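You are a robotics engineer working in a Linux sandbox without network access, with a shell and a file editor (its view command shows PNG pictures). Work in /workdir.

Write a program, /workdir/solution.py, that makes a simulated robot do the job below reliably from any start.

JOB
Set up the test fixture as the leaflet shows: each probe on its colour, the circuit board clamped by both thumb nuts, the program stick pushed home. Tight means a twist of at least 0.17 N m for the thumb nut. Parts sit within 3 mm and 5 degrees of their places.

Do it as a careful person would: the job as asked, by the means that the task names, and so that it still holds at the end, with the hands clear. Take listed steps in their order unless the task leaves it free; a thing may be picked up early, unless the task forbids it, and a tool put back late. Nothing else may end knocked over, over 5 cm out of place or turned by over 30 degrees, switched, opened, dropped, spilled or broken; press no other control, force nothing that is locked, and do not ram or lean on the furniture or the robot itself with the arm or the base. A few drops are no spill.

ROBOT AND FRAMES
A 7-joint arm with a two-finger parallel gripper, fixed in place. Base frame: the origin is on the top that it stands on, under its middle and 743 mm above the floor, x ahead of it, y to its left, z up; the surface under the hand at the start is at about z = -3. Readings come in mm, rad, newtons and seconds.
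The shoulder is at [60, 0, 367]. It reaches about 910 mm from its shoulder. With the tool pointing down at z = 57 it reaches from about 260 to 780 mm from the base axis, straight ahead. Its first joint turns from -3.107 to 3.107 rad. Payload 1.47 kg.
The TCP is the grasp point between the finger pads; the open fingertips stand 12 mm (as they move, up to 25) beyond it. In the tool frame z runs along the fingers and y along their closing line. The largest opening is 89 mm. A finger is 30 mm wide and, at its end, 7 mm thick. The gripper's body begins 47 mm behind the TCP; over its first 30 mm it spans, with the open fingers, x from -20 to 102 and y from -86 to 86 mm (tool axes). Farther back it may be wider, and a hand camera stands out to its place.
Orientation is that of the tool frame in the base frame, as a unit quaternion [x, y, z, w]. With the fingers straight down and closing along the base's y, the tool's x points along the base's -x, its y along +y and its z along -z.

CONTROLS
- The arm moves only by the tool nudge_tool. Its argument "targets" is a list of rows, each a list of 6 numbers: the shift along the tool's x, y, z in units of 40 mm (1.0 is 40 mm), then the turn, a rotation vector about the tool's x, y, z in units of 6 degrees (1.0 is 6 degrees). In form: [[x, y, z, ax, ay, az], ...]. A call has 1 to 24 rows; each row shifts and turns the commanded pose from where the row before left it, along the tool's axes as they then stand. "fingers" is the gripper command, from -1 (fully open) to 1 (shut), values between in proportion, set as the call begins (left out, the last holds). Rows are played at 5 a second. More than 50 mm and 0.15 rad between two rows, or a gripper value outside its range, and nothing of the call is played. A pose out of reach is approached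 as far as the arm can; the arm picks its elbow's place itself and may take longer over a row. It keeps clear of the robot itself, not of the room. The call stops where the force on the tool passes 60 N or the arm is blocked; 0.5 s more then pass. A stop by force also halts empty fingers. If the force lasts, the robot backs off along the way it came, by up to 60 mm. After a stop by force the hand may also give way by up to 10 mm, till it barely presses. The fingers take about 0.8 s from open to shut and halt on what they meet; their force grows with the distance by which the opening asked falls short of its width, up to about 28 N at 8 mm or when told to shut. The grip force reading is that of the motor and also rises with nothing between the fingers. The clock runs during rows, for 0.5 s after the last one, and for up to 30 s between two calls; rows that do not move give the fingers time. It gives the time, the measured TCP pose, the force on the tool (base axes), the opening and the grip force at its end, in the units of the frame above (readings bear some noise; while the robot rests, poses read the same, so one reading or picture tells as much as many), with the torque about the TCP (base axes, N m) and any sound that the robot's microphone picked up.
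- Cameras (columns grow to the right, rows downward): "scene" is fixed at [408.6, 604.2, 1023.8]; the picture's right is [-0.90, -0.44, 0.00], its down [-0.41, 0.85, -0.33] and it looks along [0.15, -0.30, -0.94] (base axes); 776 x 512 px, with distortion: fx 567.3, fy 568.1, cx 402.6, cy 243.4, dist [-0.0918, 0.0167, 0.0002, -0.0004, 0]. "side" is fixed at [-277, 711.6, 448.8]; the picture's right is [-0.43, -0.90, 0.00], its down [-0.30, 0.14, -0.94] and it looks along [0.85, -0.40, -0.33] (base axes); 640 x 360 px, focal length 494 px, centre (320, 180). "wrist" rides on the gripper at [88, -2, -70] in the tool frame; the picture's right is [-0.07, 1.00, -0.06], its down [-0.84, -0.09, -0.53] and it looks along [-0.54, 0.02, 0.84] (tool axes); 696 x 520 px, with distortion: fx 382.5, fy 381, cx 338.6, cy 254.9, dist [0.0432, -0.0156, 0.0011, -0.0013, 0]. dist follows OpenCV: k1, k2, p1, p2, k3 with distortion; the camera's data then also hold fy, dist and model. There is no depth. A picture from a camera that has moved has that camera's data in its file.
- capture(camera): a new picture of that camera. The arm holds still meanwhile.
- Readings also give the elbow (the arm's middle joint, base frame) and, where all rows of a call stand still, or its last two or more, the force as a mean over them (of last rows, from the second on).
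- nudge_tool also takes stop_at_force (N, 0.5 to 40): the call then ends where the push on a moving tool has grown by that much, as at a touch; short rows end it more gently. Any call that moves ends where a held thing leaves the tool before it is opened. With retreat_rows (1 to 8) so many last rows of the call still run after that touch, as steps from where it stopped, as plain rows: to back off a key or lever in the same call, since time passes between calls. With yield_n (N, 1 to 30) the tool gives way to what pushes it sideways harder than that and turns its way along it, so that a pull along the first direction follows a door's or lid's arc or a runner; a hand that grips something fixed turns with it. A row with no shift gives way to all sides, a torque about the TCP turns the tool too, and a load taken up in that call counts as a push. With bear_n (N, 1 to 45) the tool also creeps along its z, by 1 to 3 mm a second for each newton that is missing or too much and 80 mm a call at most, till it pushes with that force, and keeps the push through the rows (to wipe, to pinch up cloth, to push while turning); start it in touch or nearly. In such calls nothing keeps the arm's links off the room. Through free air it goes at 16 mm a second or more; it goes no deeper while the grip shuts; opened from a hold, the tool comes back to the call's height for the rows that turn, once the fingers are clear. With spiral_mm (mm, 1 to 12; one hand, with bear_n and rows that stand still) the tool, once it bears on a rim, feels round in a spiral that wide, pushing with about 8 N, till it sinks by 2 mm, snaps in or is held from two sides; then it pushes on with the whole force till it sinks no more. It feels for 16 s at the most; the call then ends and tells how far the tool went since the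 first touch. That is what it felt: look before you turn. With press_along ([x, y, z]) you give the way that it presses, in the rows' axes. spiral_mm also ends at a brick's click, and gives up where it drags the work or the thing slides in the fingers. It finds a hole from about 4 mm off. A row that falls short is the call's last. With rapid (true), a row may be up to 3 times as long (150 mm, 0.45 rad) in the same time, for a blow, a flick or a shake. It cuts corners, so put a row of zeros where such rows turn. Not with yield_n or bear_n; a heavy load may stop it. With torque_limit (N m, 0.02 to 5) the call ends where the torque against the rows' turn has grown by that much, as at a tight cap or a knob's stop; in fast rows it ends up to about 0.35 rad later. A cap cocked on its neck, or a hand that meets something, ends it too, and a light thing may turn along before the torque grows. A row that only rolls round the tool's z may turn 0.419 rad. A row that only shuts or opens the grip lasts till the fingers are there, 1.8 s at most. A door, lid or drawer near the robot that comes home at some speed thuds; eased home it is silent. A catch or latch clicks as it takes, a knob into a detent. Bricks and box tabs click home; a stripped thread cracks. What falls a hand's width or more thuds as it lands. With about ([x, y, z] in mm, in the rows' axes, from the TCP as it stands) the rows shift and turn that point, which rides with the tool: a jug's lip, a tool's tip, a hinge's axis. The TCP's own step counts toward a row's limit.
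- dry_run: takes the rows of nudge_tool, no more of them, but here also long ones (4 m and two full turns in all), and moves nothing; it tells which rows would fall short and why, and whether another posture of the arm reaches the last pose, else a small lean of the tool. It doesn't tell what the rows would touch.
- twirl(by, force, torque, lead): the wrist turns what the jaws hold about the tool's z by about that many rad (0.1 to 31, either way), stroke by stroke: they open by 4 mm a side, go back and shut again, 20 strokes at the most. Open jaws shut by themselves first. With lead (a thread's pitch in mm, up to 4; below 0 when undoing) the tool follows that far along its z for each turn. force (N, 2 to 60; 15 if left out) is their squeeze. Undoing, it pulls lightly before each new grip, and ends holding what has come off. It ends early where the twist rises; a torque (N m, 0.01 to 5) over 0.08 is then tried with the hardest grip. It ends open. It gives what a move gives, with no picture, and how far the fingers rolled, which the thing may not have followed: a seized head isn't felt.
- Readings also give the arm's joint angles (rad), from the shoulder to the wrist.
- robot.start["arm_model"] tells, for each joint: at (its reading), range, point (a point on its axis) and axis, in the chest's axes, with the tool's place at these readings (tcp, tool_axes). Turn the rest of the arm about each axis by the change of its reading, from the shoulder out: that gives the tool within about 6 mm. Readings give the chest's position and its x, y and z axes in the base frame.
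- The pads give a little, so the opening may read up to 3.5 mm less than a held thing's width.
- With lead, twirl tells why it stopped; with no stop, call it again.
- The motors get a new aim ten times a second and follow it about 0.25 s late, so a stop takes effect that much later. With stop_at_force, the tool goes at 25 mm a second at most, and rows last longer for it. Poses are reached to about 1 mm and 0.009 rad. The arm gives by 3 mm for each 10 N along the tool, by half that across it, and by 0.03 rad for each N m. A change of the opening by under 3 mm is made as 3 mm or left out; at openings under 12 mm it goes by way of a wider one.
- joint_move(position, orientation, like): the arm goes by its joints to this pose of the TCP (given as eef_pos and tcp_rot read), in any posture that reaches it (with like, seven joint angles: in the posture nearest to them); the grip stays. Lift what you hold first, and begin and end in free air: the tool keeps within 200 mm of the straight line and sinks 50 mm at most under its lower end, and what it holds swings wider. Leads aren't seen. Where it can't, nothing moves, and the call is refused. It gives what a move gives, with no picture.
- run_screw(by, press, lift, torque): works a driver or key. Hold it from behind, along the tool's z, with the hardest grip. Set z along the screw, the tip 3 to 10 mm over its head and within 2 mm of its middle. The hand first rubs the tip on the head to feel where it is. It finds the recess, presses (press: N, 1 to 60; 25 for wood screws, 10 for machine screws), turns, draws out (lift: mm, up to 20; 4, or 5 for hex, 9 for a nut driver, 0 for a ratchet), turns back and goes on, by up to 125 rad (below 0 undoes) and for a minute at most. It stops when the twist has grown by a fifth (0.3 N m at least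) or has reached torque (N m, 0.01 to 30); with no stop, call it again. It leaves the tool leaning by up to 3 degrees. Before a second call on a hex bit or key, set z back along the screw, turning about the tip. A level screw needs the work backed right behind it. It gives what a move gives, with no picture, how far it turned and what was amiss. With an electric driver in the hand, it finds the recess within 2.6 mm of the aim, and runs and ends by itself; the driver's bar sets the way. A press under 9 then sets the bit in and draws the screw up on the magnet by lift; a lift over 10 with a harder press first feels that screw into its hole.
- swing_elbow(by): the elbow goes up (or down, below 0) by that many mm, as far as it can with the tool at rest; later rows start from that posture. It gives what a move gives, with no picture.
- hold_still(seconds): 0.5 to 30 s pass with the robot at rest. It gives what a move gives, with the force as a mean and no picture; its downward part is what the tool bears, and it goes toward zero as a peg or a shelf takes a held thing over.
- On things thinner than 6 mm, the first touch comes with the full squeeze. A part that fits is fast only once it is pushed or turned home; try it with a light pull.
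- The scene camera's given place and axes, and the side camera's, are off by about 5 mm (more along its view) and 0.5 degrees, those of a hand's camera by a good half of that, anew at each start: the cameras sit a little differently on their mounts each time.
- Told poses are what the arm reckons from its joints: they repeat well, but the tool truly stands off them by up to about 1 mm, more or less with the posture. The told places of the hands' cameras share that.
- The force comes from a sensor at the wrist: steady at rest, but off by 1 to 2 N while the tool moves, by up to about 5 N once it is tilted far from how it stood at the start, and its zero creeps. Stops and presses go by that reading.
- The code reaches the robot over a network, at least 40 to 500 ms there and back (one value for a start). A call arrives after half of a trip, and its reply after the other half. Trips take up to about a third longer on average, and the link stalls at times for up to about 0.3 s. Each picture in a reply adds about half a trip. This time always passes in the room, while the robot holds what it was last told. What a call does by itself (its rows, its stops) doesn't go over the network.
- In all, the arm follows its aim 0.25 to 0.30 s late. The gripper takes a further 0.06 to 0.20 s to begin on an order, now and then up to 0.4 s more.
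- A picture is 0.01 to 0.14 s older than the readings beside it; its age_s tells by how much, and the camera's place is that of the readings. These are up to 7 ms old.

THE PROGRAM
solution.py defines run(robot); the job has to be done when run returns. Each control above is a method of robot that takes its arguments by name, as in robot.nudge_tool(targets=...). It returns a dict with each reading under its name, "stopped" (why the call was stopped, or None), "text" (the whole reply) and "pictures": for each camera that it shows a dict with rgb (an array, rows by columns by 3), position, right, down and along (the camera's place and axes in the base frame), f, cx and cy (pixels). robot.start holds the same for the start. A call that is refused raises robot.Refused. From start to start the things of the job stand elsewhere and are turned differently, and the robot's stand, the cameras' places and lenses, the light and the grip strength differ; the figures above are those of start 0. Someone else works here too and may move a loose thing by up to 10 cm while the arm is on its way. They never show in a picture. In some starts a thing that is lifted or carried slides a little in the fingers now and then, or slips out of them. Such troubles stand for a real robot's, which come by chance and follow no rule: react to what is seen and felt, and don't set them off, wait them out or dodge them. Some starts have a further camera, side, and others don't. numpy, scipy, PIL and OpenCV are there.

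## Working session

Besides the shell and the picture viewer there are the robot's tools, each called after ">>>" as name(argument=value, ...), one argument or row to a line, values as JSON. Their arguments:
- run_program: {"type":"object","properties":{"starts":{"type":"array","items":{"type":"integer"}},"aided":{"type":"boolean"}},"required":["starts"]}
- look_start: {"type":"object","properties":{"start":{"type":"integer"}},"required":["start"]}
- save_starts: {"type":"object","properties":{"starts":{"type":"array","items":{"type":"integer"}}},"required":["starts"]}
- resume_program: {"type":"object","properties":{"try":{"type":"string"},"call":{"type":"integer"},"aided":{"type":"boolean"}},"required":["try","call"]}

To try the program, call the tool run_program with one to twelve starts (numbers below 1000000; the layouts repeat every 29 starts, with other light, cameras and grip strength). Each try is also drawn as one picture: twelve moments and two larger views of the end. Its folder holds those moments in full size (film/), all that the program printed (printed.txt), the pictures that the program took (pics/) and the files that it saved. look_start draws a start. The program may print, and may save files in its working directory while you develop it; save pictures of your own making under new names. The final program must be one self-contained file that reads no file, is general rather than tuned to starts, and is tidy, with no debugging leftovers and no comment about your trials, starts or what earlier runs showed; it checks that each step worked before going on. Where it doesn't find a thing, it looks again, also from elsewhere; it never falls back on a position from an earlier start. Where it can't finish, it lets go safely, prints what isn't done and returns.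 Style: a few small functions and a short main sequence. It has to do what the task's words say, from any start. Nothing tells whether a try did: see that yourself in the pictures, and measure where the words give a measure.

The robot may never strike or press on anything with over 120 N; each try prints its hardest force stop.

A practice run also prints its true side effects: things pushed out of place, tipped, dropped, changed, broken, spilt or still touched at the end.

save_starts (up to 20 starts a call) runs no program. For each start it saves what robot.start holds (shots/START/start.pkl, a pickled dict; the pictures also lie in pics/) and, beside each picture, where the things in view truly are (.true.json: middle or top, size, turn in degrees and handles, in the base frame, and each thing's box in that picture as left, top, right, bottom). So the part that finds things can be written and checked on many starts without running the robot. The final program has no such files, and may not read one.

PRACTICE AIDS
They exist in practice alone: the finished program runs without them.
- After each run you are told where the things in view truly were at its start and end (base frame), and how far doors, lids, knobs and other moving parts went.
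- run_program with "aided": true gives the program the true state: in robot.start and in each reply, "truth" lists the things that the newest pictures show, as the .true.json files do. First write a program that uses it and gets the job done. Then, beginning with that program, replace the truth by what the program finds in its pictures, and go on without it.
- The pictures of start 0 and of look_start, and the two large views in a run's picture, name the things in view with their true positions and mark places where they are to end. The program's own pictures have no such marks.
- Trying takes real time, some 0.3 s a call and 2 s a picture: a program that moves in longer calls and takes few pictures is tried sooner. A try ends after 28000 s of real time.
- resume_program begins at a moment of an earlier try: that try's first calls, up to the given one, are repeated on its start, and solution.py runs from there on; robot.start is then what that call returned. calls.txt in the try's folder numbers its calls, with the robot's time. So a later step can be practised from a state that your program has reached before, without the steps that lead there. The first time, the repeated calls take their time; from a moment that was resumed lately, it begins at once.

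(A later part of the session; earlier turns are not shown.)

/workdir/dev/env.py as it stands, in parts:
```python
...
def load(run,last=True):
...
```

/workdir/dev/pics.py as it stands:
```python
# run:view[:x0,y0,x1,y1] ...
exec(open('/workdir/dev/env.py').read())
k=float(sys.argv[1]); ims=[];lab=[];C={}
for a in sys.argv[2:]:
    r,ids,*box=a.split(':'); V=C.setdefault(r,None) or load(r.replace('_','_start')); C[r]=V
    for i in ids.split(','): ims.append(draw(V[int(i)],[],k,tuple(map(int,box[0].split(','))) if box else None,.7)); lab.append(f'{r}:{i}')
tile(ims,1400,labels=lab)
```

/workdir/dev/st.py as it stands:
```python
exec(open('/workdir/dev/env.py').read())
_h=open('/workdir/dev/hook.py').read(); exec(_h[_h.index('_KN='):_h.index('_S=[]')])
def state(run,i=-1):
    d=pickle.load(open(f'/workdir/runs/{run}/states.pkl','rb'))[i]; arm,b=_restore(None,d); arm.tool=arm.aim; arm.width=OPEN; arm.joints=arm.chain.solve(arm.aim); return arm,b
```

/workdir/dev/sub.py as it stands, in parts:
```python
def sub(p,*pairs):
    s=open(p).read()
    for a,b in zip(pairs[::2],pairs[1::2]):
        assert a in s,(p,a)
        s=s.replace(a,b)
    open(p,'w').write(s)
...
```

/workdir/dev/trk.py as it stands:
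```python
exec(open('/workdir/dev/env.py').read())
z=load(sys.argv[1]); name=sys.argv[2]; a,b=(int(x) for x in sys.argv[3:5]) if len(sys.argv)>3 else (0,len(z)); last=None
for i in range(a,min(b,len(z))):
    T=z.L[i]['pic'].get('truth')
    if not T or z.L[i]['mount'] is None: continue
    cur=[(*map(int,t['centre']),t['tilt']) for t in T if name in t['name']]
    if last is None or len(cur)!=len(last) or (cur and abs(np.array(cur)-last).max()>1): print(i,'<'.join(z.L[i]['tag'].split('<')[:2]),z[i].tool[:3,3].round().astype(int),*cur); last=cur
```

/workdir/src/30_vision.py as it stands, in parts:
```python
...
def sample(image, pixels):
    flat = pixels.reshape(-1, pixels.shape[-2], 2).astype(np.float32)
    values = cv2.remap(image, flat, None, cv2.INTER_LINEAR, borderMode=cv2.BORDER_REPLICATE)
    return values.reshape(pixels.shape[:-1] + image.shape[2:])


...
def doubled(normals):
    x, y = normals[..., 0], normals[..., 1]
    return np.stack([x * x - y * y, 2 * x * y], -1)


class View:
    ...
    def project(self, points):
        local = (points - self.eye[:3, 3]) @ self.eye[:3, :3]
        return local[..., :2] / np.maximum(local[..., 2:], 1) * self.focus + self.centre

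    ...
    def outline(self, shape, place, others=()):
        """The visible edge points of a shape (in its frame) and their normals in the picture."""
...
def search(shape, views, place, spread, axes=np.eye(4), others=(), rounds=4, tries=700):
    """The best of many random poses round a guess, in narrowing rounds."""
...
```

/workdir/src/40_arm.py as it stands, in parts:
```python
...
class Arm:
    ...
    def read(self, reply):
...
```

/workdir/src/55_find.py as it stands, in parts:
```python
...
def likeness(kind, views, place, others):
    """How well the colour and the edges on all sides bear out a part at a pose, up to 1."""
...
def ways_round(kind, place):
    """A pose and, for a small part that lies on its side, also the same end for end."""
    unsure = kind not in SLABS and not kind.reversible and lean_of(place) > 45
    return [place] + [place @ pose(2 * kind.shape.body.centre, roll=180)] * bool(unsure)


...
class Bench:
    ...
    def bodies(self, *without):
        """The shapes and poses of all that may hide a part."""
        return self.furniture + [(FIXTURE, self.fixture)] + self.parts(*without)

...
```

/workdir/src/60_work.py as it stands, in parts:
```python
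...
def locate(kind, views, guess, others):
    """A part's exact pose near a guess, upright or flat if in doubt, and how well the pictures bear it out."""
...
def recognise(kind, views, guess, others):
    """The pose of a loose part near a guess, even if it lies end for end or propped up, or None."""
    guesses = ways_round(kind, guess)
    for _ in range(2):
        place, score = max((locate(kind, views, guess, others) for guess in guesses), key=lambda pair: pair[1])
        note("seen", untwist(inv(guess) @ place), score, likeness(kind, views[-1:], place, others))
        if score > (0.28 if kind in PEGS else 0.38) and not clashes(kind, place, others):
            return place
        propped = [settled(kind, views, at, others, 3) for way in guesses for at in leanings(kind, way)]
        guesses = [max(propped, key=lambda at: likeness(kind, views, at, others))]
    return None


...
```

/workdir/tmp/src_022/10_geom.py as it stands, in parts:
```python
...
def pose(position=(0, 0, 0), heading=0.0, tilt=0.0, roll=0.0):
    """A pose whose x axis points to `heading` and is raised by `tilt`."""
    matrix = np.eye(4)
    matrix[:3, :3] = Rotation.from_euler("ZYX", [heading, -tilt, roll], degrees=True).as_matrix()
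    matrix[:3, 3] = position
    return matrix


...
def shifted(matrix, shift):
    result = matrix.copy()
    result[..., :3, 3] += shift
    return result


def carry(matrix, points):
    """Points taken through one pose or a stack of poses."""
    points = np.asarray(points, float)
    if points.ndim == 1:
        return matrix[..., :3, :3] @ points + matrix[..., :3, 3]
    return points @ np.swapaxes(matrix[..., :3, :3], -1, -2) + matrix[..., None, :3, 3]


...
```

```bash
cd /workdir && cat > tmp/t4.py <<'E'
exec(open('/workdir/dev/st.py').read())
import os
def stem(kind,views,place,others):
    tot=0;n=0
    for view in views:
        p,nn=view.outline(kind.shape,place,others)
        k=p[:,2]<-1
        if k.any():
            s=(sample(view.field,view.project(carry(place,p[k])))*doubled(nn[k])).sum(1); tot+=s.sum(); n+=len(s)
    return tot,n
out=[]
for r in sorted(glob.glob('/workdir/runs/01[5-9]_*')+glob.glob('/workdir/runs/02[0-2]_*')):
    if not os.path.exists(r+'/shots.pkl'): continue
    r=r.split('/')[-1]
    try: V=load(r)
    except Exception as e: continue
    idx=[i for i in range(len(V)-1) if 'look_closer' in V.L[i]['tag'] and 'look_closer' in V.L[i+1]['tag']]
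    last=-9
    for i in idx:
        if i==last+1: continue
        last=i
        T=V.L[i+1]['pic'].get('truth') or []
        vs=None
        for t in T:
            kind=next((k for k in (STICK,RED,YELLOW,BLUE,PIN) if k.name.split()[-1] in t['name'] and (k not in (RED,YELLOW,BLUE) or k.name.split()[0] in t['name'])),None)
            if kind is None or 'holder' in t['name'] or not 60<t['tilt']<120: continue
            vs=vs or V[i:i+2]
            c=np.array(t['centre'])
            px=vs[0].project(c[None])[0]
            if norm((vs[1].tool[:3,3]-c)[:2])>30: continue
            best=None
            for lie in ([pose(tilt=90),pose(roll=90)] if kind is STICK else [pose(tilt=90)]):
              for h in range(0,360,15):
                g=pose(heading=h)@lie; g=shifted(g,c-carry(g,(kind.shape.corners.max(0)+kind.shape.corners.min(0))/2))
                g,s=search(kind.shape,vs,g,[1,1,.5,0,0,5],rounds=2,tries=100)
                s=likeness(kind,vs,g,[])
                if best is None or s>best[0]: best=(s,g)
            res=[]
            for g in ways_round(kind,best[1]):
                p,s=locate(kind,vs,g,[])
                err=norm(carry(p,(kind.shape.corners.max(0)+kind.shape.corners.min(0))/2)-c)
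                res.append((round(err,1),round(s,2),*np.round(stem(kind,vs,p,[]),1)))
            res.sort()
            print(r,i,kind.name,*[tuple(map(float,x)) for x in res],flush=True)
E
timeout 570 python tmp/t4.py
```

```text
017_start8 132 program stick (0.7, 0.62, 41.1, 63.0) (9.2, 0.3, -3.2, 44.0)
018_start1 116 program stick (0.5, 0.53, 9.9, 30.0) (9.3, 0.29, -2.8, 73.0)
018_start22 103 locating pin (0.7, 0.34, 14.1, 32.0) (2.3, 0.24, 1.4, 46.0)
018_start22 141 locating pin (0.6, 0.42, 17.3, 46.0) (2.6, 0.33, 4.5, 36.0)
018_start22 226 program stick (0.7, 0.54, 9.2, 19.0) (9.7, 0.27, -2.0, 73.0)
018_start26 126 program stick (1.4, 0.52, 1.7, 12.0) (9.5, 0.26, -0.0, 74.0)
018_start26 144 program stick (4.4, 0.33, 1.1, 13.0) (6.1, 0.18, -1.3, 76.0)
018_start26 162 program stick (5.0, 0.17, -2.1, 76.0) (5.3, 0.32, 2.8, 13.0)
018_start26 180 program stick (1.9, 0.39, 30.5, 62.0) (12.7, 0.28, -1.4, 62.0)
018_start26 182 program stick (4.4, 0.35, 1.9, 13.0) (5.9, 0.19, -1.8, 77.0)
018_start26 184 program stick (2.1, 0.17, 2.4, 69.0) (4.6, 0.37, 5.0, 13.0)
018_start26 203 program stick (2.8, 0.5, 39.9, 68.0) (10.3, 0.33, -2.0, 32.0)
018_start26 206 program stick (1.8, 0.62, 33.5, 54.0) (8.2, 0.32, -7.9, 68.0)
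018_start8 115 program stick (0.5, 0.61, 44.8, 69.0) (9.3, 0.27, -5.1, 42.0)
018_start8 118 program stick (0.8, 0.67, 34.1, 50.0) (9.4, 0.52, -3.9, 23.0)
019_start1 68 blue probe (1.1, 0.4, 21.7, 39.0) (5.1, 0.16, -0.9, 36.0)
019_start1 71 blue probe (0.5, 0.5, 14.3, 28.0) (4.8, 0.36, 1.1, 46.0)
019_start1 138 program stick (0.9, 0.5, 15.9, 40.0) (8.8, 0.23, -8.3, 76.0)
019_start10 66 blue probe (0.7, 0.48, 19.8, 46.0) (5.1, 0.29, -0.0, 34.0)
019_start10 69 blue probe (1.1, 0.45, 17.2, 34.0) (5.8, 0.28, 0.9, 46.0)
019_start10 140 program stick (0.6, 0.58, 8.3, 16.0) (8.6, 0.27, -5.8, 74.0)
019_start10 162 program stick (0.6, 0.56, 22.2, 39.0) (9.2, 0.27, -5.0, 73.0)
019_start10 180 program stick (1.5, 0.55, 19.3, 37.0) (8.0, 0.28, -6.0, 73.0)
019_start2 87 program stick (1.1, 0.57, 42.5, 73.0) (10.8, 0.36, -8.8, 45.0)
019_start2 119 program stick (0.6, 0.58, 23.6, 41.0) (9.0, 0.25, -5.5, 72.0)
019_start2 137 program stick (1.2, 0.46, 20.0, 59.0) (8.6, 0.32, 0.8, 58.0)
019_start2 139 program stick (0.8, 0.38, 6.7, 49.0) (10.0, 0.45, 13.3, 62.0)
019_start6 133 program stick (0.6, 0.54, 20.8, 37.0) (8.6, 0.2, -7.2, 76.0)
020_start10 21 program stick (0.6, 0.59, 8.5, 16.0) (9.5, 0.29, -4.0, 74.0)
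020_start10 40 program stick (0.3, 0.5, 17.1, 45.0) (9.8, 0.25, -7.7, 68.0)
020_start10 43 program stick (1.0, 0.62, 27.2, 49.0) (9.8, 0.31, -7.1, 67.0)
020_start10 48 program stick (1.5, 0.61, 27.0, 48.0) (10.3, 0.33, -7.3, 60.0)
020_start11 21 program stick (1.5, 0.55, 41.5, 76.0) (7.0, 0.36, -7.5, 39.0)
020_start11 24 program stick (0.6, 0.62, 31.5, 53.0) (9.8, 0.31, -9.1, 68.0)
020_start12 21 program stick (1.2, 0.61, 40.5, 68.0) (8.8, 0.35, -4.1, 46.0)
020_start12 24 program stick (0.3, 0.62, 29.3, 49.0) (9.1, 0.31, -8.2, 68.0)
020_start13 21 program stick (0.3, 0.63, 29.5, 48.0) (8.9, 0.31, -7.0, 69.0)
020_start2 21 program stick (1.7, 0.36, 22.5, 38.0) (10.4, 0.17, 2.9, 69.0)
020_start2 23 program stick (1.9, 0.52, 33.6, 74.0) (10.4, 0.39, -2.2, 34.0)
020_start2 25 program stick (0.8, 0.54, 30.0, 45.0) (9.8, 0.23, -5.4, 64.0)
020_start2 28 program stick (0.8, 0.57, 17.8, 34.0) (9.0, 0.25, -2.9, 69.0)
020_start6 21 program stick (1.4, 0.45, 13.6, 22.0) (9.0, 0.16, -2.3, 73.0)
021_start11 157 program stick (0.6, 0.67, 35.9, 47.0) (9.0, 0.32, -3.4, 48.0)
021_start11 160 program stick (0.4, 0.63, 22.9, 44.0) (9.2, 0.3, -7.8, 68.0)
021_start12 118 program stick (0.5, 0.61, 44.7, 68.0) (10.5, 0.35, -2.2, 47.0)
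021_start12 121 program stick (1.1, 0.67, 27.3, 45.0) (9.4, 0.35, -8.2, 69.0)
021_start13 115 program stick (0.3, 0.64, 29.3, 48.0) (9.4, 0.34, -6.6, 68.0)
021_start14 136 program stick (2.4, 0.55, 18.1, 34.0) (7.7, 0.24, -2.9, 70.0)
021_start15 133 program stick (1.7, 0.54, 19.4, 39.0) (7.9, 0.26, -7.5, 76.0)
021_start16 118 program stick (0.5, 0.55, 23.3, 41.0) (9.7, 0.23, -6.8, 75.0)
022_start17 115 program stick (1.4, 0.6, 41.8, 68.0) (8.7, 0.33, -4.6, 46.0)
022_start17 118 program stick (0.8, 0.65, 24.6, 44.0) (9.8, 0.3, -8.2, 68.0)
022_start18 115 program stick (0.4, 0.51, 12.5, 28.0) (10.2, 0.18, -2.8, 74.0)
022_start23 118 program stick (2.7, 0.58, 13.8, 34.0) (6.9, 0.31, -6.4, 73.0)
022_start23 121 program stick (2.4, 0.6, 23.6, 42.0) (8.0, 0.3, -7.0, 73.0)
022_start25 115 program stick (1.5, 0.54, 10.5, 23.0) (10.5, 0.23, -5.3, 77.0)
022_start27 152 program stick (0.6, 0.58, 40.9, 73.0) (9.6, 0.43, -1.9, 29.0)
022_start27 154 program stick (1.0, 0.7, 47.7, 60.0) (11.5, 0.42, -2.1, 48.0)
022_start27 156 program stick (1.4, 0.5, 28.1, 45.0) (10.4, 0.22, -2.2, 69.0)
022_start27 159 program stick (0.9, 0.61, 28.7, 49.0) (8.4, 0.32, -5.9, 62.0)
022_start28 115 program stick (1.5, 0.53, 15.1, 34.0) (8.1, 0.24, -6.3, 73.0)
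```

```bash
cd /workdir && python - <<'E'
exec(open('dev/sub.py').read())
sub('src/60_work.py','''        place, score = max((locate(kind, views, guess, others) for guess in guesses), key=lambda pair: pair[1])
''','''        place, score = max((locate(kind, views, guess, others) for guess in guesses),
                           key=lambda pair: pair[1] + likeness(kind, views, pair[0], ()))     # a hidden end proves nothing
''')
E
cat > tmp/t5.py <<'E'
exec(open('/workdir/dev/st.py').read())
def note(*a): print(*a)
for r,j in (('022_start27',152),('020_start2',21)):
    arm,b=state(r,-1); V=load(r)
    p=[p for p in b.loose if p.kind is STICK][0]
    recognise(STICK,V[j:j+2],p.place,b.bodies(p))
E
python tmp/t5.py; sh dev/mk.sh
```

```text
seen [ 0.73  0.07  0.44 -0.33  0.   -0.  ] 0.5888180968725172 0.5760060402043511
seen [ 1.44  0.4   1.37  0.05 -0.    0.  ] 0.6303342960410847 0.5037205677619931
unused []
unused methods []
```

>>> run_program(
  starts=[19,49,27,6,22,26,8,21],
  aided=true,
)

```text
start 19: the program ran to its end; ended at 1522 s after 870 calls; force stops 0; side effects: none; picture: runs/025_start19/film.png
truly, at the start (base frame, mm): red probe middle [645.0, 281.0, 27.0], turned -91.0 degrees; yellow probe middle [737.0, 287.0, 27.0], turned -176.0 degrees; blue probe middle [783.0, 291.0, 27.0], turned -94.0 degrees; blue probe middle [695.0, 234.0, 27.0], turned -22.0 degrees; red probe middle [787.0, 241.0, 27.0], turned 96.0 degrees; yellow probe middle [691.0, 284.0, 27.0], turned 39.0 degrees; locating pin middle [741.0, 238.0, 31.0], turned 122.0 degrees; locating pin middle [649.0, 231.0, 31.0], turned -178.0 degrees; spacer sleeve middle [555.0, 18.0, 17.0], turned 72.0 degrees; spacer sleeve middle [293.0, 262.0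, 17.0], turned -122.0 degrees; carrier plate middle [725.0, 101.0, 24.0], turned 28.0 degrees; circuit board middle [259.0, 57.0, 28.0], turned -176.0 degrees; clamp bridge middle [253.0, 147.0, 23.0], turned 23.0 degrees; thumb nut middle [426.0, 290.0, 17.0], turned 136.0 degrees; thumb nut middle [311.0, 224.0, 17.0], turned -180.0 degrees; program stick middle [243.0, 198.0, 16.0], turned -128.0 degrees
truly, at the end (base frame, mm): red probe middle [522.0, 82.0, 37.0], turned -100.0 degrees; yellow probe middle [463.0, 108.0, 37.0], turned 43.0 degrees; blue probe middle [519.0, 112.0, 37.0], turned -104.0 degrees; blue probe middle [465.0, 78.0, 37.0], turned -31.0 degrees; red probe middle [492.0, 110.0, 37.0], turned 87.0 degrees; yellow probe middle [493.0, 80.0, 37.0], turned 29.0 degrees; locating pin middle [447.0, 83.0, 41.0], turned -51.0 degrees; locating pin middle [539.0, 117.0, 41.0], turned -128.0 degrees; spacer sleeve middle [560.0, 100.0, 41.0], turned 39.0 degrees; spacer sleeve middle [425.0, 90.0, 41.0], turned -73.0 degrees; carrier plate middle [492.0, 94.0, 50.0], turned -176.0 degrees; circuit board middle [493.0, 95.0, 59.0], turned -176.0 degrees; clamp bridge middle [493.0, 95.0, 67.0], turned 4.0 degrees; thumb nut middle [425.0, 90.0, 87.0], turned 139.0 degrees; thumb nut middle [560.0, 100.0, 88.0], turned -90.0 degrees; program stick middle [427.0, 144.0, 46.0], turned 4.0 degrees
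The fixture is set up.
real 3052 cpu 151 MB 448

start 49: the program ran to its end; ended at 1317 s after 818 calls; force stops 0; side effects: none; picture: runs/025_start49/film.png
truly, at the start (base frame, mm): red probe middle [838.0, 212.0, 26.0], turned 3.0 degrees; yellow probe middle [747.0, 204.0, 26.0], turned 56.0 degrees; blue probe middle [793.0, 208.0, 26.0], turned 49.0 degrees; blue probe middle [751.0, 155.0, 26.0], turned 66.0 degrees; red probe middle [842.0, 162.0, 26.0], turned 52.0 degrees; yellow probe middle [796.0, 158.0, 26.0], turned -157.0 degrees; locating pin middle [701.0, 201.0, 30.0], turned -29.0 degrees; locating pin middle [705.0, 151.0, 30.0], turned 14.0 degrees; spacer sleeve middle [533.0, -54.0, 15.0], turned -162.0 degrees; spacer sleeve middle [554.0, 215.0, 15.0], turned -89.0 degrees; carrier plate middle [783.0, 23.0, 23.0], turned 36.0 degrees; circuit board middle [317.0, -13.0, 27.0], turned 180.0 degrees; clamp bridge middle [316.0, 46.0, 21.0], turned -6.0 degrees; thumb nut middle [509.0, 218.0, 16.0], turned 73.0 degrees; thumb nut middle [342.0, 207.0, 16.0], turned 12.0 degrees; program stick middle [295.0, 103.0, 14.0], turned 70.0 degrees
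truly, at the end (base frame, mm): red probe middle [547.0, 29.0, 36.0], turned 4.0 degrees; yellow probe middle [550.0, 0.0, 36.0], turned -93.0 degrees; blue probe middle [575.0, 32.0, 36.0], turned 41.0 degrees; blue probe middle [522.0, -2.0, 36.0], turned 56.0 degrees; red probe middle [578.0, 2.0, 36.0], turned 44.0 degrees; yellow probe middle [519.0, 28.0, 36.0], turned 54.0 degrees; locating pin middle [503.0, 2.0, 40.0], turned -59.0 degrees; locating pin middle [595.0, 38.0, 40.0], turned 73.0 degrees; spacer sleeve middle [481.0, 10.0, 39.0], turned -81.0 degrees; spacer sleeve middle [617.0, 20.0, 39.0], turned -130.0 degrees; carrier plate middle [548.0, 15.0, 48.0], turned -175.0 degrees; circuit board middle [548.0, 15.0, 57.0], turned -175.0 degrees; clamp bridge middle [549.0, 14.0, 66.0], turned 4.0 degrees; thumb nut middle [481.0, 9.0, 86.0], turned 80.0 degrees; thumb nut middle [616.0, 20.0, 86.0], turned 98.0 degrees; program stick middle [482.0, 63.0, 45.0], turned 6.0 degrees
Setback: the hand met something on its way down
Setback: the hand met something on its way down
The fixture is set up.
real 2240 cpu 113 MB 451

start 27: the program ran to its end; ended at 1424 s after 897 calls; force stops 0; side effects: none; picture: runs/025_start27/film.png
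truly, at the start (base frame, mm): red probe middle [760.0, 298.0, 25.0], turned -100.0 degrees; yellow probe middle [714.0, 295.0, 25.0], turned -85.0 degrees; blue probe middle [622.0, 288.0, 25.0], turned -44.0 degrees; blue probe middle [672.0, 242.0, 25.0], turned -176.0 degrees; red probe middle [668.0, 291.0, 25.0], turned 99.0 degrees; yellow probe middle [717.0, 245.0, 25.0], turned 39.0 degrees; locating pin middle [626.0, 238.0, 30.0], turned 87.0 degrees; locating pin middle [763.0, 248.0, 30.0], turned 30.0 degrees; spacer sleeve middle [510.0, 281.0, 15.0], turned -100.0 degrees; spacer sleeve middle [283.0, 257.0, 15.0], turned 177.0 degrees; carrier plate middle [702.0, 113.0, 23.0], turned -164.0 degrees; circuit board middle [236.0, 65.0, 26.0], turned -176.0 degrees; clamp bridge middle [261.0, 159.0, 21.0], turned 3.0 degrees; thumb nut middle [400.0, 302.0, 16.0], turned -149.0 degrees; thumb nut middle [265.0, 290.0, 16.0], turned 29.0 degrees; program stick middle [228.0, 205.0, 14.0], turned -148.0 degrees
truly, at the end (base frame, mm): red probe middle [467.0, 118.0, 35.0], turned -111.0 degrees; yellow probe middle [439.0, 116.0, 35.0], turned -105.0 degrees; blue probe middle [495.0, 120.0, 35.0], turned -57.0 degrees; locating pin middle [514.0, 124.0, 40.0], turned 142.0 degrees; carrier plate middle [468.0, 102.0, 48.0], turned -176.0 degrees; circuit board middle [467.0, 102.0, 57.0], turned -176.0 degrees; clamp bridge middle [468.0, 102.0, 65.0], turned 4.0 degrees; thumb nut middle [536.0, 107.0, 86.0], turned -60.0 degrees; thumb nut middle [400.0, 98.0, 86.0], turned 29.0 degrees; program stick middle [402.0, 151.0, 45.0], turned 4.0 degrees; fixture base middle [467.0, 115.0, 49.0], turned -176.0 degrees; test fixture pallet middle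 [464.0, 167.0, 9.0], turned -176.0 degrees; test fixture leaflet middle [500.0, -126.0, 129.0], turned 175.0 degrees
Setback: the red probe did not go in
The fixture is set up.
real 2611 cpu 137 MB 458

start 6: the program ran to its end; ended at 1529 s after 889 calls; force stops 0; side effects: none; picture: runs/025_start6/film.png
truly, at the start (base frame, mm): red probe middle [790.0, 239.0, 26.0], turned 57.0 degrees; yellow probe middle [744.0, 245.0, 26.0], turned 28.0 degrees; blue probe middle [784.0, 190.0, 26.0], turned 105.0 degrees; blue probe middle [693.0, 200.0, 26.0], turned 173.0 degrees; red probe middle [706.0, 275.0, 24.0], turned 102.0 degrees; yellow probe middle [739.0, 195.0, 26.0], turned 109.0 degrees; locating pin middle [653.0, 255.0, 30.0], turned -91.0 degrees; locating pin middle [647.0, 205.0, 30.0], turned 119.0 degrees; spacer sleeve middle [597.0, 257.0, 15.0], turned 143.0 degrees; spacer sleeve middle [443.0, 253.0, 15.0], turned 30.0 degrees; carrier plate middle [704.0, 66.0, 23.0], turned -33.0 degrees; circuit board middle [225.0, 94.0, 27.0], turned -177.0 degrees; clamp bridge middle [253.0, 203.0, 21.0], turned -1.0 degrees; thumb nut middle [403.0, 296.0, 16.0], turned 158.0 degrees; thumb nut middle [353.0, 238.0, 16.0], turned -167.0 degrees; program stick middle [311.0, 151.0, 14.0], turned -175.0 degrees
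truly, at the end (base frame, mm): red probe middle [469.0, 116.0, 36.0], turned 55.0 degrees; yellow probe middle [441.0, 119.0, 36.0], turned 163.0 degrees; blue probe middle [496.0, 114.0, 36.0], turned 106.0 degrees; blue probe middle [437.0, 89.0, 36.0], turned 174.0 degrees; red probe middle [493.0, 84.0, 36.0], turned 93.0 degrees; yellow probe middle [465.0, 86.0, 36.0], turned 129.0 degrees; locating pin middle [517.0, 115.0, 40.0], turned -47.0 degrees; locating pin middle [420.0, 97.0, 40.0], turned -105.0 degrees; spacer sleeve middle [534.0, 94.0, 39.0], turned 89.0 degrees; spacer sleeve middle [399.0, 108.0, 39.0], turned -17.0 degrees; carrier plate middle [467.0, 101.0, 49.0], turned 174.0 degrees; circuit board middle [467.0, 101.0, 57.0], turned 174.0 degrees; clamp bridge middle [467.0, 101.0, 66.0], turned -6.0 degrees; thumb nut middle [399.0, 108.0, 86.0], turned 144.0 degrees; thumb nut middle [534.0, 94.0, 86.0], turned -73.0 degrees; program stick middle [411.0, 160.0, 45.0], turned -7.0 degrees
Setback: the thumb nut slipped out of the fingers
Setback: the thumb nut lies otherwise than planned for
The fixture is set up.
real 2615 cpu 120 MB 558

start 22: the program ran to its end; ended at 1327 s after 868 calls; force stops 0; side effects: none; picture: runs/025_start22/film.png
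truly, at the start (base frame, mm): red probe middle [688.0, 324.0, 29.0], turned 163.0 degrees; yellow probe middle [734.0, 325.0, 29.0], turned -74.0 degrees; blue probe middle [782.0, 254.0, 29.0], turned 35.0 degrees; blue probe middle [734.0, 275.0, 29.0], turned -40.0 degrees; red probe middle [642.0, 273.0, 29.0], turned -145.0 degrees; yellow probe middle [642.0, 323.0, 29.0], turned -74.0 degrees; locating pin middle [693.0, 250.0, 31.0], turned 54.0 degrees; locating pin middle [780.0, 325.0, 33.0], turned -172.0 degrees; spacer sleeve middle [434.0, 40.0, 8.0], turned -16.0 degrees; spacer sleeve middle [305.0, 193.0, 19.0], turned 111.0 degrees; carrier plate middle [714.0, 136.0, 26.0], turned -158.0 degrees; circuit board middle [261.0, 114.0, 30.0], turned 168.0 degrees; clamp bridge middle [354.0, 264.0, 25.0], turned -93.0 degrees; thumb nut middle [423.0, 332.0, 19.0], turned 167.0 degrees; thumb nut middle [276.0, 334.0, 19.0], turned 22.0 degrees; program stick middle [241.0, 302.0, 36.0], turned -174.0 degrees
truly, at the end (base frame, mm): red probe middle [478.0, 162.0, 39.0], turned 154.0 degrees; yellow probe middle [449.0, 161.0, 39.0], turned 55.0 degrees; blue probe middle [505.0, 163.0, 39.0], turned 34.0 degrees; blue probe middle [450.0, 131.0, 39.0], turned -49.0 degrees; red probe middle [506.0, 133.0, 39.0], turned -152.0 degrees; yellow probe middle [478.0, 132.0, 39.0], turned -84.0 degrees; locating pin middle [525.0, 167.0, 43.0], turned 14.0 degrees; locating pin middle [432.0, 137.0, 43.0], turned -31.0 degrees; spacer sleeve middle [410.0, 146.0, 43.0], turned 25.0 degrees; spacer sleeve middle [545.0, 149.0, 43.0], turned 50.0 degrees; carrier plate middle [477.0, 146.0, 52.0], turned -179.0 degrees; circuit board middle [478.0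, 146.0, 61.0], turned -179.0 degrees; clamp bridge middle [479.0, 147.0, 69.0], turned -179.0 degrees; thumb nut middle [546.0, 148.0, 90.0], turned -102.0 degrees; thumb nut middle [410.0, 146.0, 89.0], turned 30.0 degrees; program stick middle [415.0, 199.0, 49.0], turned -179.0 degrees
The fixture is set up.
real 2371 cpu 153 MB 455

start 26: the program ran to its end; ended at 1551 s after 999 calls; force stops 0; side effects: none; picture: runs/025_start26/film.png
truly, at the start (base frame, mm): red probe middle [720.0, 216.0, 24.0], turned 89.0 degrees; yellow probe middle [766.0, 266.0, 24.0], turned -93.0 degrees; blue probe middle [674.0, 266.0, 24.0], turned 176.0 degrees; blue probe middle [749.0, 194.0, 24.0], turned 31.0 degrees; red probe middle [720.0, 266.0, 24.0], turned -60.0 degrees; yellow probe middle [674.0, 216.0, 24.0], turned -108.0 degrees; locating pin middle [812.0, 216.0, 28.0], turned 42.0 degrees; locating pin middle [812.0, 266.0, 28.0], turned 152.0 degrees; spacer sleeve middle [484.0, -13.0, 3.0], turned 176.0 degrees; spacer sleeve middle [359.0, 61.0, 14.0], turned 122.0 degrees; carrier plate middle [746.0, 84.0, 21.0], turned -21.0 degrees; circuit board middle [273.0, 70.0, 25.0], turned -180.0 degrees; clamp bridge middle [268.0, 151.0, 20.0], turned 166.0 degrees; thumb nut middle [400.0, 298.0, 14.0], turned -58.0 degrees; thumb nut middle [336.0, 234.0, 14.0], turned 48.0 degrees; program stick middle [312.0, 297.0, 13.0], turned 126.0 degrees
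truly, at the end (base frame, mm): red probe middle [535.0, 76.0, 34.0], turned 142.0 degrees; yellow probe middle [480.0, 106.0, 34.0], turned 46.0 degrees; blue probe middle [479.0, 76.0, 34.0], turned 166.0 degrees; blue probe middle [535.0, 106.0, 34.0], turned -5.0 degrees; red probe middle [507.0, 106.0, 34.0], turned -73.0 degrees; yellow probe middle [507.0, 76.0, 34.0], turned -126.0 degrees; locating pin middle [462.0, 82.0, 38.0], turned 157.0 degrees; locating pin middle [556.0, 110.0, 38.0], turned 144.0 degrees; spacer sleeve middle [439.0, 90.0, 38.0], turned 177.0 degrees; spacer sleeve middle [575.0, 91.0, 38.0], turned 111.0 degrees; carrier plate middle [508.0, 91.0, 47.0], turned -180.0 degrees; circuit board middle [508.0, 90.0, 56.0], turned -180.0 degrees; clamp bridge middle [508.0, 90.0, 64.0], turned -180.0 degrees; thumb nut middle [575.0, 91.0, 85.0], turned 24.0 degrees; thumb nut middle [439.0, 91.0, 84.0], turned 54.0 degrees; program stick middle [445.0, 143.0, 43.0], turned -1.0 degrees
Setback: the blue probe is not in its place
Setback: the thumb nut is not where it was seen
The fixture is set up.
real 2692 cpu 218 MB 588

start 8: the program ran to its end; ended at 1499 s after 901 calls; force stops 0; side effects: none; picture: runs/025_start8/film.png
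truly, at the start (base frame, mm): red probe middle [660.0, 143.0, 21.0], turned 82.0 degrees; yellow probe middle [754.0, 188.0, 21.0], turned 82.0 degrees; blue probe middle [800.0, 186.0, 21.0], turned 158.0 degrees; blue probe middle [706.0, 140.0, 21.0], turned -57.0 degrees; red probe middle [798.0, 136.0, 21.0], turned 81.0 degrees; yellow probe middle [711.0, 218.0, 19.0], turned -34.0 degrees; locating pin middle [662.0, 193.0, 25.0], turned 177.0 degrees; locating pin middle [757.0, 111.0, 23.0], turned -115.0 degrees; spacer sleeve middle [352.0, 36.0, 11.0], turned -81.0 degrees; spacer sleeve middle [521.0, 209.0, 11.0], turned 14.0 degrees; carrier plate middle [724.0, 2.0, 18.0], turned -15.0 degrees; circuit board middle [252.0, 1.0, 22.0], turned -40.0 degrees; clamp bridge middle [261.0, 118.0, 17.0], turned 121.0 degrees; thumb nut middle [443.0, 208.0, 11.0], turned -76.0 degrees; thumb nut middle [357.0, 225.0, 11.0], turned -105.0 degrees; program stick middle [270.0, 230.0, 10.0], turned 60.0 degrees
truly, at the end (base frame, mm): red probe middle [515.0, 11.0, 31.0], turned 65.0 degrees; yellow probe middle [461.0, 43.0, 31.0], turned 75.0 degrees; blue probe middle [516.0, 40.0, 31.0], turned 150.0 degrees; blue probe middle [459.0, 13.0, 31.0], turned -68.0 degrees; red probe middle [489.0, 42.0, 31.0], turned 74.0 degrees; yellow probe middle [487.0, 12.0, 31.0], turned -50.0 degrees; locating pin middle [537.0, 44.0, 35.0], turned -135.0 degrees; locating pin middle [442.0, 20.0, 35.0], turned 80.0 degrees; spacer sleeve middle [420.0, 30.0, 34.0], turned -122.0 degrees; spacer sleeve middle [556.0, 24.0, 34.0], turned -39.0 degrees; carrier plate middle [488.0, 27.0, 44.0], turned 177.0 degrees; circuit board middle [489.0, 27.0, 53.0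], turned 177.0 degrees; clamp bridge middle [488.0, 26.0, 61.0], turned 177.0 degrees; thumb nut middle [556.0, 24.0, 81.0], turned 17.0 degrees; thumb nut middle [420.0, 30.0, 81.0], turned -101.0 degrees; program stick middle [428.0, 83.0, 40.0], turned -3.0 degrees
Setback: the carrier plate slipped out of the fingers
The fixture is set up.
real 2687 cpu 152 MB 512

start 21: the program ran to its end; ended at 1673 s after 1334 calls; force stops 0; side effects: none; picture: runs/025_start21/film.png
truly, at the start (base frame, mm): red probe middle [617.0, -442.0, 21.0], turned 150.0 degrees; yellow probe middle [685.0, -437.0, 21.0], turned 167.0 degrees; blue probe middle [652.0, -405.0, 21.0], turned -134.0 degrees; blue probe middle [584.0, -410.0, 21.0], turned 153.0 degrees; red probe middle [718.0, -469.0, 21.0], turned 77.0 degrees; yellow probe middle [683.0, -505.0, 21.0], turned -178.0 degrees; locating pin middle [618.0, -374.0, 25.0], turned 136.0 degrees; locating pin middle [650.0, -473.0, 25.0], turned 0.0 degrees; spacer sleeve middle [495.0, -189.0, 0.0], turned 146.0 degrees; spacer sleeve middle [371.0, -167.0, 11.0], turned 162.0 degrees; carrier plate middle [537.0, -554.0, 18.0], turned 162.0 degrees; circuit board middle [194.0, -237.0, 22.0], turned -114.0 degrees; clamp bridge middle [194.0, -327.0, 17.0], turned 136.0 degrees; thumb nut middle [459.0, -253.0, 11.0], turned -51.0 degrees; thumb nut middle [418.0, -190.0, 11.0], turned 104.0 degrees; program stick middle [433.0, -142.0, 10.0], turned 14.0 degrees
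truly, at the end (base frame, mm): red probe middle [389.0, -414.0, 31.0], turned 140.0 degrees; yellow probe middle [368.0, -395.0, 31.0], turned 16.0 degrees; blue probe middle [410.0, -393.0, 31.0], turned -146.0 degrees; blue probe middle [348.0, -376.0, 31.0], turned 134.0 degrees; red probe middle [389.0, -374.0, 31.0], turned 75.0 degrees; yellow probe middle [369.0, -354.0, 31.0], turned 35.0 degrees; locating pin middle [427.0, -404.0, 35.0], turned -164.0 degrees; locating pin middle [339.0, -359.0, 35.0], turned -170.0 degrees; spacer sleeve middle [330.0, -338.0, 35.0], turned 88.0 degrees; spacer sleeve middle [428.0, -432.0, 35.0], turned 123.0 degrees; carrier plate middle [379.0, -384.0, 44.0], turned 136.0 degrees; circuit board middle [379.0, -385.0, 53.0], turned 136.0 degrees; clamp bridge middle [176.0, -349.0, 4.0], turned 135.0 degrees; thumb nut middle [459.0, -253.0, 11.0], turned -51.0 degrees; thumb nut middle [418.0, -190.0, 11.0], turned 104.0 degrees; program stick middle [433.0, -142.0, 10.0], turned 14.0 degrees
Setback: the spacer sleeve lies otherwise than planned for
Setback: the clamp bridge is not where it was seen
Setback: no clamp bridge was found that the hand can take
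Setback: no clamp bridge was found that the hand can take
Setback: no clamp bridge was found that the hand can take
Setback: no clamp bridge was found that the hand can take
Setback: no clamp bridge was found that the hand can take
Setback: no clamp bridge was found that the hand can take
Setback: no clamp bridge was found that the hand can take
Setback: no clamp bridge was found that the hand can take
Setback: no clamp bridge was found that the hand can take
Setback: no clamp bridge was found that the hand can take
Setback: no clamp bridge was found that the hand can take
Setback: no clamp bridge was found that the hand can take
Setback: no clamp bridge was found that the hand can take
Not done: fit a clamp bridge, fit a thumb nut, fit a thumb nut, tighten the thumb nuts, push the program stick home
real 2070 cpu 250 MB 808
```

```bash
cd /workdir; python dev/lg.py '025_*' | cut -c1-330; python dev/trk.py 025_start21 bridge
```

```text
## 025_start19
[60] == locating pin 4.59 True 471.80 | seen (1.4 -1.1 2.2 0 0 0) 0.42 0.40
[78] == carrier plate 3.12 True 639.50 | press (0.1 0 32) (-3 0.1 9.5) | spiral (-0.6 -1 0.3)
[96] == thumb nut 0.22 True 823.80 | spiral (0 -0.3 -1.2) | tw19.02 | tw14.56
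[104] == thumb nut 0.20 True 1065.10 | press (0.5 0.7 3.3) (-2.6 0.4 9.8) | spiral (-0.2 -0.5 -2) | tw1.85T | tw0.63T | tw0.02T
[118] == program stick 10.95 True 1431.30 | heard snap | press (0.1 -0.4 0) (-1.7 -1.8 12.2)
## 025_start21
[54] == locating pin 4.09 True 373.30 | hold 0.45>0.55[0.0 -0.2 -1.2 -0.3 1.2 0.0]
[60] == locating pin 6.88 True 414.40 | spiral (-1.1 0 -1) | inspect (-0.4 1 -0.2 0 0 0) 0.39
[72] == spacer sleeve 6.36 True 527.90 | seen (-7.7 1.4 2 2.3 -2 2.5) 0.53 0.62
[74] !! the spacer sleeve lies otherwise than planned for
[74] == spacer sleeve 18.93 True 538.20 | place 8.69 8.79
[92] == clamp bridge 0.08 True 726.70 | seen (3.3 -2.4 -0.8 0 0 12.9) 0.00 0.00 | seen (4.7 8 3.5 -14.7 16.8 2.5) 0.05 0.07
[94] !! the clamp bridge is not where it was seen
[110] !! no clamp bridge was found that the hand can take
[126] !! no clamp bridge was found that the hand can take
## 025_start22
[57] == locating pin 3.40 True 387.30 | seen (-0.1 0.3 -2.8 0 0 0) 0.49 0.43
[69] == spacer sleeve 1.26 True 491.60 | spiral (-1.4 0.4 0.7)
[75] == spacer sleeve 21.79 False 554.20 | hold 0.53>0.68[-0.2 -0.2 -1.2 -0.1 -3.6 0.1]
[78] == spacer sleeve 15.12 True 608.10 | place 8.85 8.82
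[84] == carrier plate 0.77 True 693.50 | fixture (0.5 -0.3 -0.4 0) 0.35
[102] == thumb nut 0.28 True 830.10 | tw19.02 | tw14.56
[110] == thumb nut 0.22 True 1016.80 | tw1.87T | tw0.65T | tw0.02T
[121] == program stick 0.31 True 1283.70 | swung None (0.6 0 0.4 2.8 0 0.3 -0.7) (1 0 0 2.8 0 0.3 -0.7) | hold 0.47>0.55[-0.1 -0.2 -1.0 0.5 -1.7 0.3] | heard snap | press (0.2 -0.1 1.5) (-3.1 -2.4 15.1)
## 025_start26
[51] == blue probe 13.48 True 343.40 | inspect (0.3 0 -0.1 0 0 0) 0.19
[57] !! the blue probe is not in its place
[79] == locating pin 7.23 True 535.10 | inspect (-0.2 -0.3 0.9 -1.7 -4.8 0.2) 0.39
[91] == spacer sleeve 21.56 False 645.50 | hold 0.58>0.68[0.0 -0.1 0.9 0.4 6.2 -0.1]
[94] == spacer sleeve 14.94 True 701.90 | place 9.25 8.58
[118] == thumb nut 0.22 True 930.60 | tw19.02 | tw14.56
[126] == thumb nut 0.20 True 1134.70 | seen (-0.5 0.2 0.2 0 0 0) 0.29 0.00 | seen (5.2 6.8 -4.8 18.9 -17.7 8.3) 0.34 0.00
[128] !! the thumb nut is not where it was seen
[144] == thumb nut 0.20 True 1205.50 | tw1.83T | tw0.73T | tw0.00T
[155] == program stick 10.40 True 1489.50 | heard snap | press (0.4 0.9 1.9) (-1.9 1.8 13)
## 025_start27
[24] == red probe 2.19 True 148.20 | fixture (2.5 -20.8 -1.7 0.4) 0.41 | spiral (-2.4 0.3 14.4) | press (-2.3 0.4 14.4) (-2.7 -1.5 10.7) | spiral (-5.8 -0.3 14.7) | press (-5.6 -0.2 14.7) (-2.5 -1.1 9.5) | spiral (-9.4 -0.6 14.5) | press (-9.3 -0.4 14.5) (-1.9 -1.4 9.5) | spiral (-11.9 1.1 14.3)
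[28] !! the red probe did not go in
[29] == red probe 0.52 True 285.70 | fixture (-2.5 20.7 2 -0.2) 0.69
[109] == thumb nut 0.20 True 1019.90 | tw1.87T | tw0.82T | tw0.02T
[123] == program stick 10.94 True 1341.80 | heard snap | press (0.4 0 0.5) (-1.7 -2 17.4)
## 025_start49
[84] == circuit board 3.75 True 658.70
[86] !! the hand met something on its way down
[86] == circuit board 8.75 True 673.90
[88] !! the hand met something on its way down
[100] == thumb nut 0.24 True 773.20 | tw19.02 | tw14.56
[108] == thumb nut 0.24 True 977.90 | tw1.87T | tw0.65T | tw0.02T
[119] == program stick 13.03 True 1251.10 | heard snap | press (-0.1 1.3 1.6) (-4 4 17.1)
## 025_start6
[60] == locating pin 3.14 True 486.80 | seen (0.7 0.5 -2.1 0 0 0) 0.52 0.42 | hold 0.40>0.48[0.0 0.2 -1.3 -0.9 1.4 -0.4] | place 12.25 7.11
[90] == clamp bridge 0.17 True 772.80 | hold 0.41>0.71[0.3 0.0 3.6 -0.3 -0.2 0.0] | spiral (-0.1 -0.1 0.7)
[96] == thumb nut 0.21 True 829.40 | SLIP the held thing left the tool; the commanded pose is now the measured one (470.3 156.1 122.9)
[98] !! the thumb nut slipped out of the fingers
[122] == thumb nut 3.48 False 1130.60 | hold 0.18>0.34[-0.2 0.2 -4.4 8.2 0.1 -0.3]
[125] == thumb nut 0.20 True 1157.40 | seen (1.4 9.5 -0.1 0 0 0) 0.56 0.50
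[127] !! the thumb nut lies otherwise than planned for
[127] == thumb nut 0.20 True 1166.20 | tw1.87T | tw0.65T | tw0.02T
[138] == program stick 11.98 True 1452.70 | heard snap | press (0.2 0.6 1.9) (-1.4 0.8 16)
## 025_start8
[54] == locating pin 4.07 True 376.40 | hold 0.43>0.50[0.0 -0.1 -0.9 -0.2 1.2 -0.4]
[60] == locating pin 3.85 True 430.70 | seen (0.3 -0.2 -2.5 0 0 0) 0.43 0.45
[78] == carrier plate 3.23 True 587.90 | SLIP the held thing left the tool; the commanded pose is now the measured one (709.8 5.1 98.7)
[80] !! the carrier plate slipped out of the fingers
[102] == circuit board 7.85 True 747.70 | grip 51.90 (0.5 0.4 5.3) | hold 0.53>0.65[0.1 -0.3 0.0 0.2 -1.3 1.0]
[122] == thumb nut 0.20 True 1052.80 | press (0.7 0 3.7) (-1.8 -0.5 10.3) | spiral (-1.1 -0.8 -1.2) | tw1.87T | tw0.65T | tw0.02T
[136] == program stick 10.99 True 1405.80 | heard snap | press (-0.1 -0.4 -0.2) (-2.2 -1.9 12.5)
2 find_fixture<explore [ 350 -276  392] (194, -327, 17, 0)
88 look_from<sights [ 427 -298  130] (176, -349, 4, 90)
```

View /workdir/runs/025_start21/film.png

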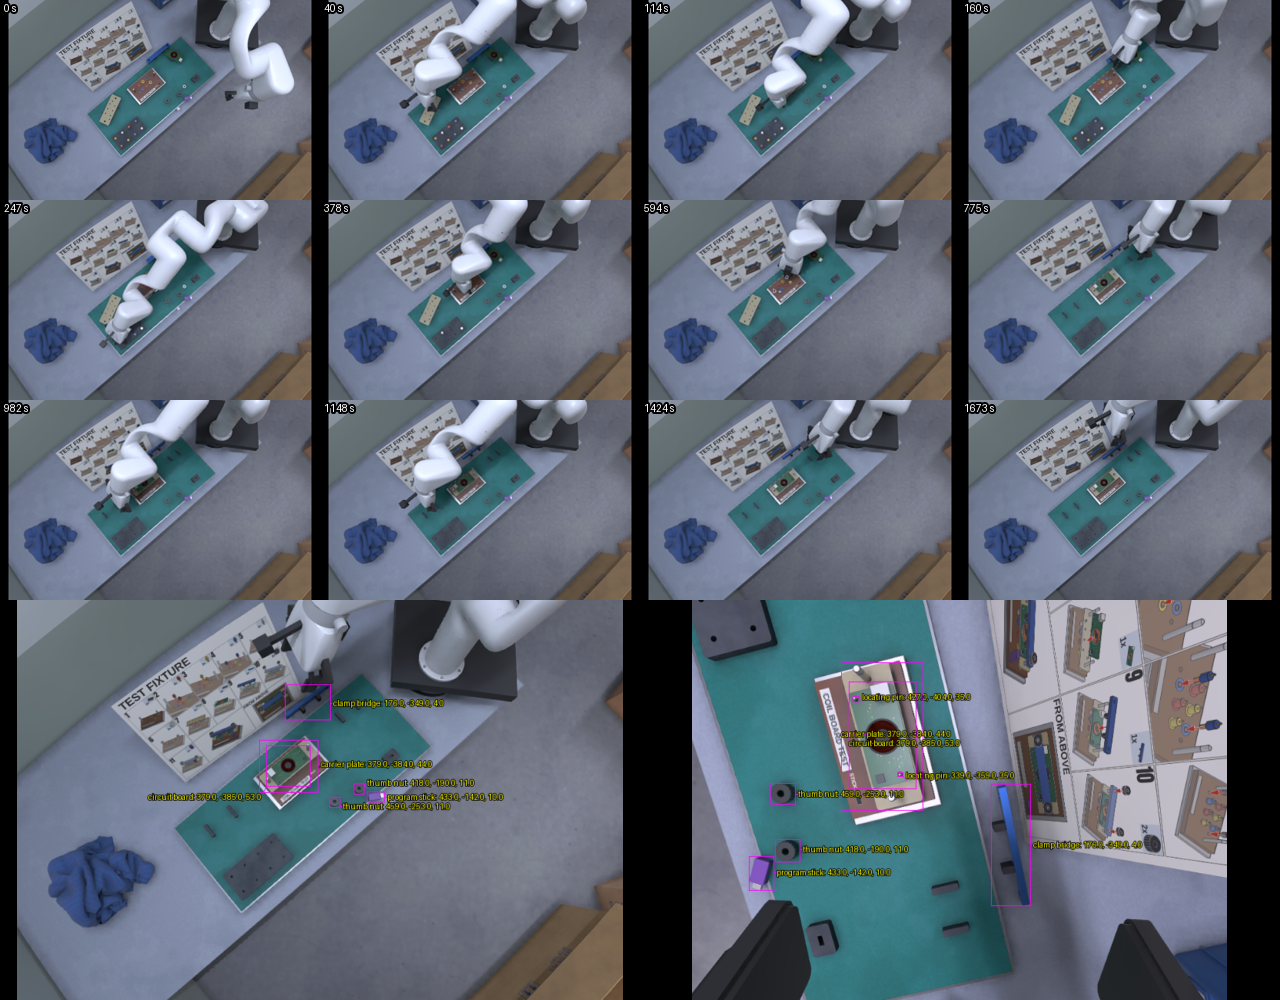

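```bash
cd /workdir && grep "circuit board" runs/025_start21/log.txt | cut -c1-600; grep "circuit board" runs/025_start49/log.txt | cut -c1-600; grep "^\[24\]" runs/025_start27/log.txt | cut -c1-400; python dev/pics.py 0.62 025_21:86,87 025_49:84,85 025_27:26,27
```

```text
[86] == circuit board 9.71 True 680.40 | seen (0 -0.3 -0.9 0 0 -0.1) 0.62 0.60 | deeper (0.5 -0.1 -0.2) | grip 19.90 (0 -0.1 0) | weight -0.62 | hold (-0.2 0 0.2) (0.1 0.1 -0.1) 0.54 (0 0 -0.3) (0.5 -1 -0.2) 0.57 | fixture (0.3 0.2 0 0) 0.57 | place 0.02 0.00 | press (-0.5 -0.7 2.7) (-0.1 -0.1 0.1) | down (-0.1 -1.1 -0.7) (-0.4 0.2 1.5) | inspect (-1.6 1 -0.4 0 0 -0.2) 0.64 | fixture (0.2 0.2 -0.2 0) 0.62
[84] == circuit board 3.75 True 658.70 | seen (0 0.3 -0.3 0 0 -0.3) 0.59 0.57
[86] == circuit board 8.75 True 673.90 | seen (0.2 0.2 -0.3 0 0 0.1) 0.60 0.57
[88] == circuit board 9.78 True 686.30 | seen (-0.2 -0.2 0 0 0 0.2) 0.61 0.60 | deeper (0.1 -0.2 0) | grip 19.90 (-0.1 0 0) | weight -0.46 | hold (-0.2 0.5 -0.2) (0.2 -0.5 0.1) 0.51 (-0.3 0.7 -0.6) (0.5 0 0) 0.55 | fixture (0.1 -0.4 0.1 0.1) 0.58 | place 0.71 0.00 | press (0.5 0.2 1.8) (0 -0.1 0) | down (0.7 0.3 -0.1) (0.3 -0.1 1.5) | inspect (-0.4 0.2 -0.2 0 0 0.3) 0.64
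[24] == red probe 2.19 True 148.20 | seen (-0.5 -0.4 1 0 0 0) 0.67 0.58 | deeper (0.3 0 -0.1) | grip 12.00 (0.2 -0.1 0.4) | weight 0.39 | hold (0.1 0.3 0.1) (-0.1 0 0) 0.34 (-0.1 0.4 0.5) (0.3 -0.5 0.4) 0.36 | fixture (2.5 -20.8 -1.7 0.4) 0.41 | place 0.02 0.00 | press (0.4 -0.2 14.6) (-1.5 -1.3 8.5) | spiral (-2.4 0.3 14.4) | press (-2.3 0.4 14.4) (-2.7 -1.5 10.7) | spiral (-5.8 -0.3 14.7) | pres
```

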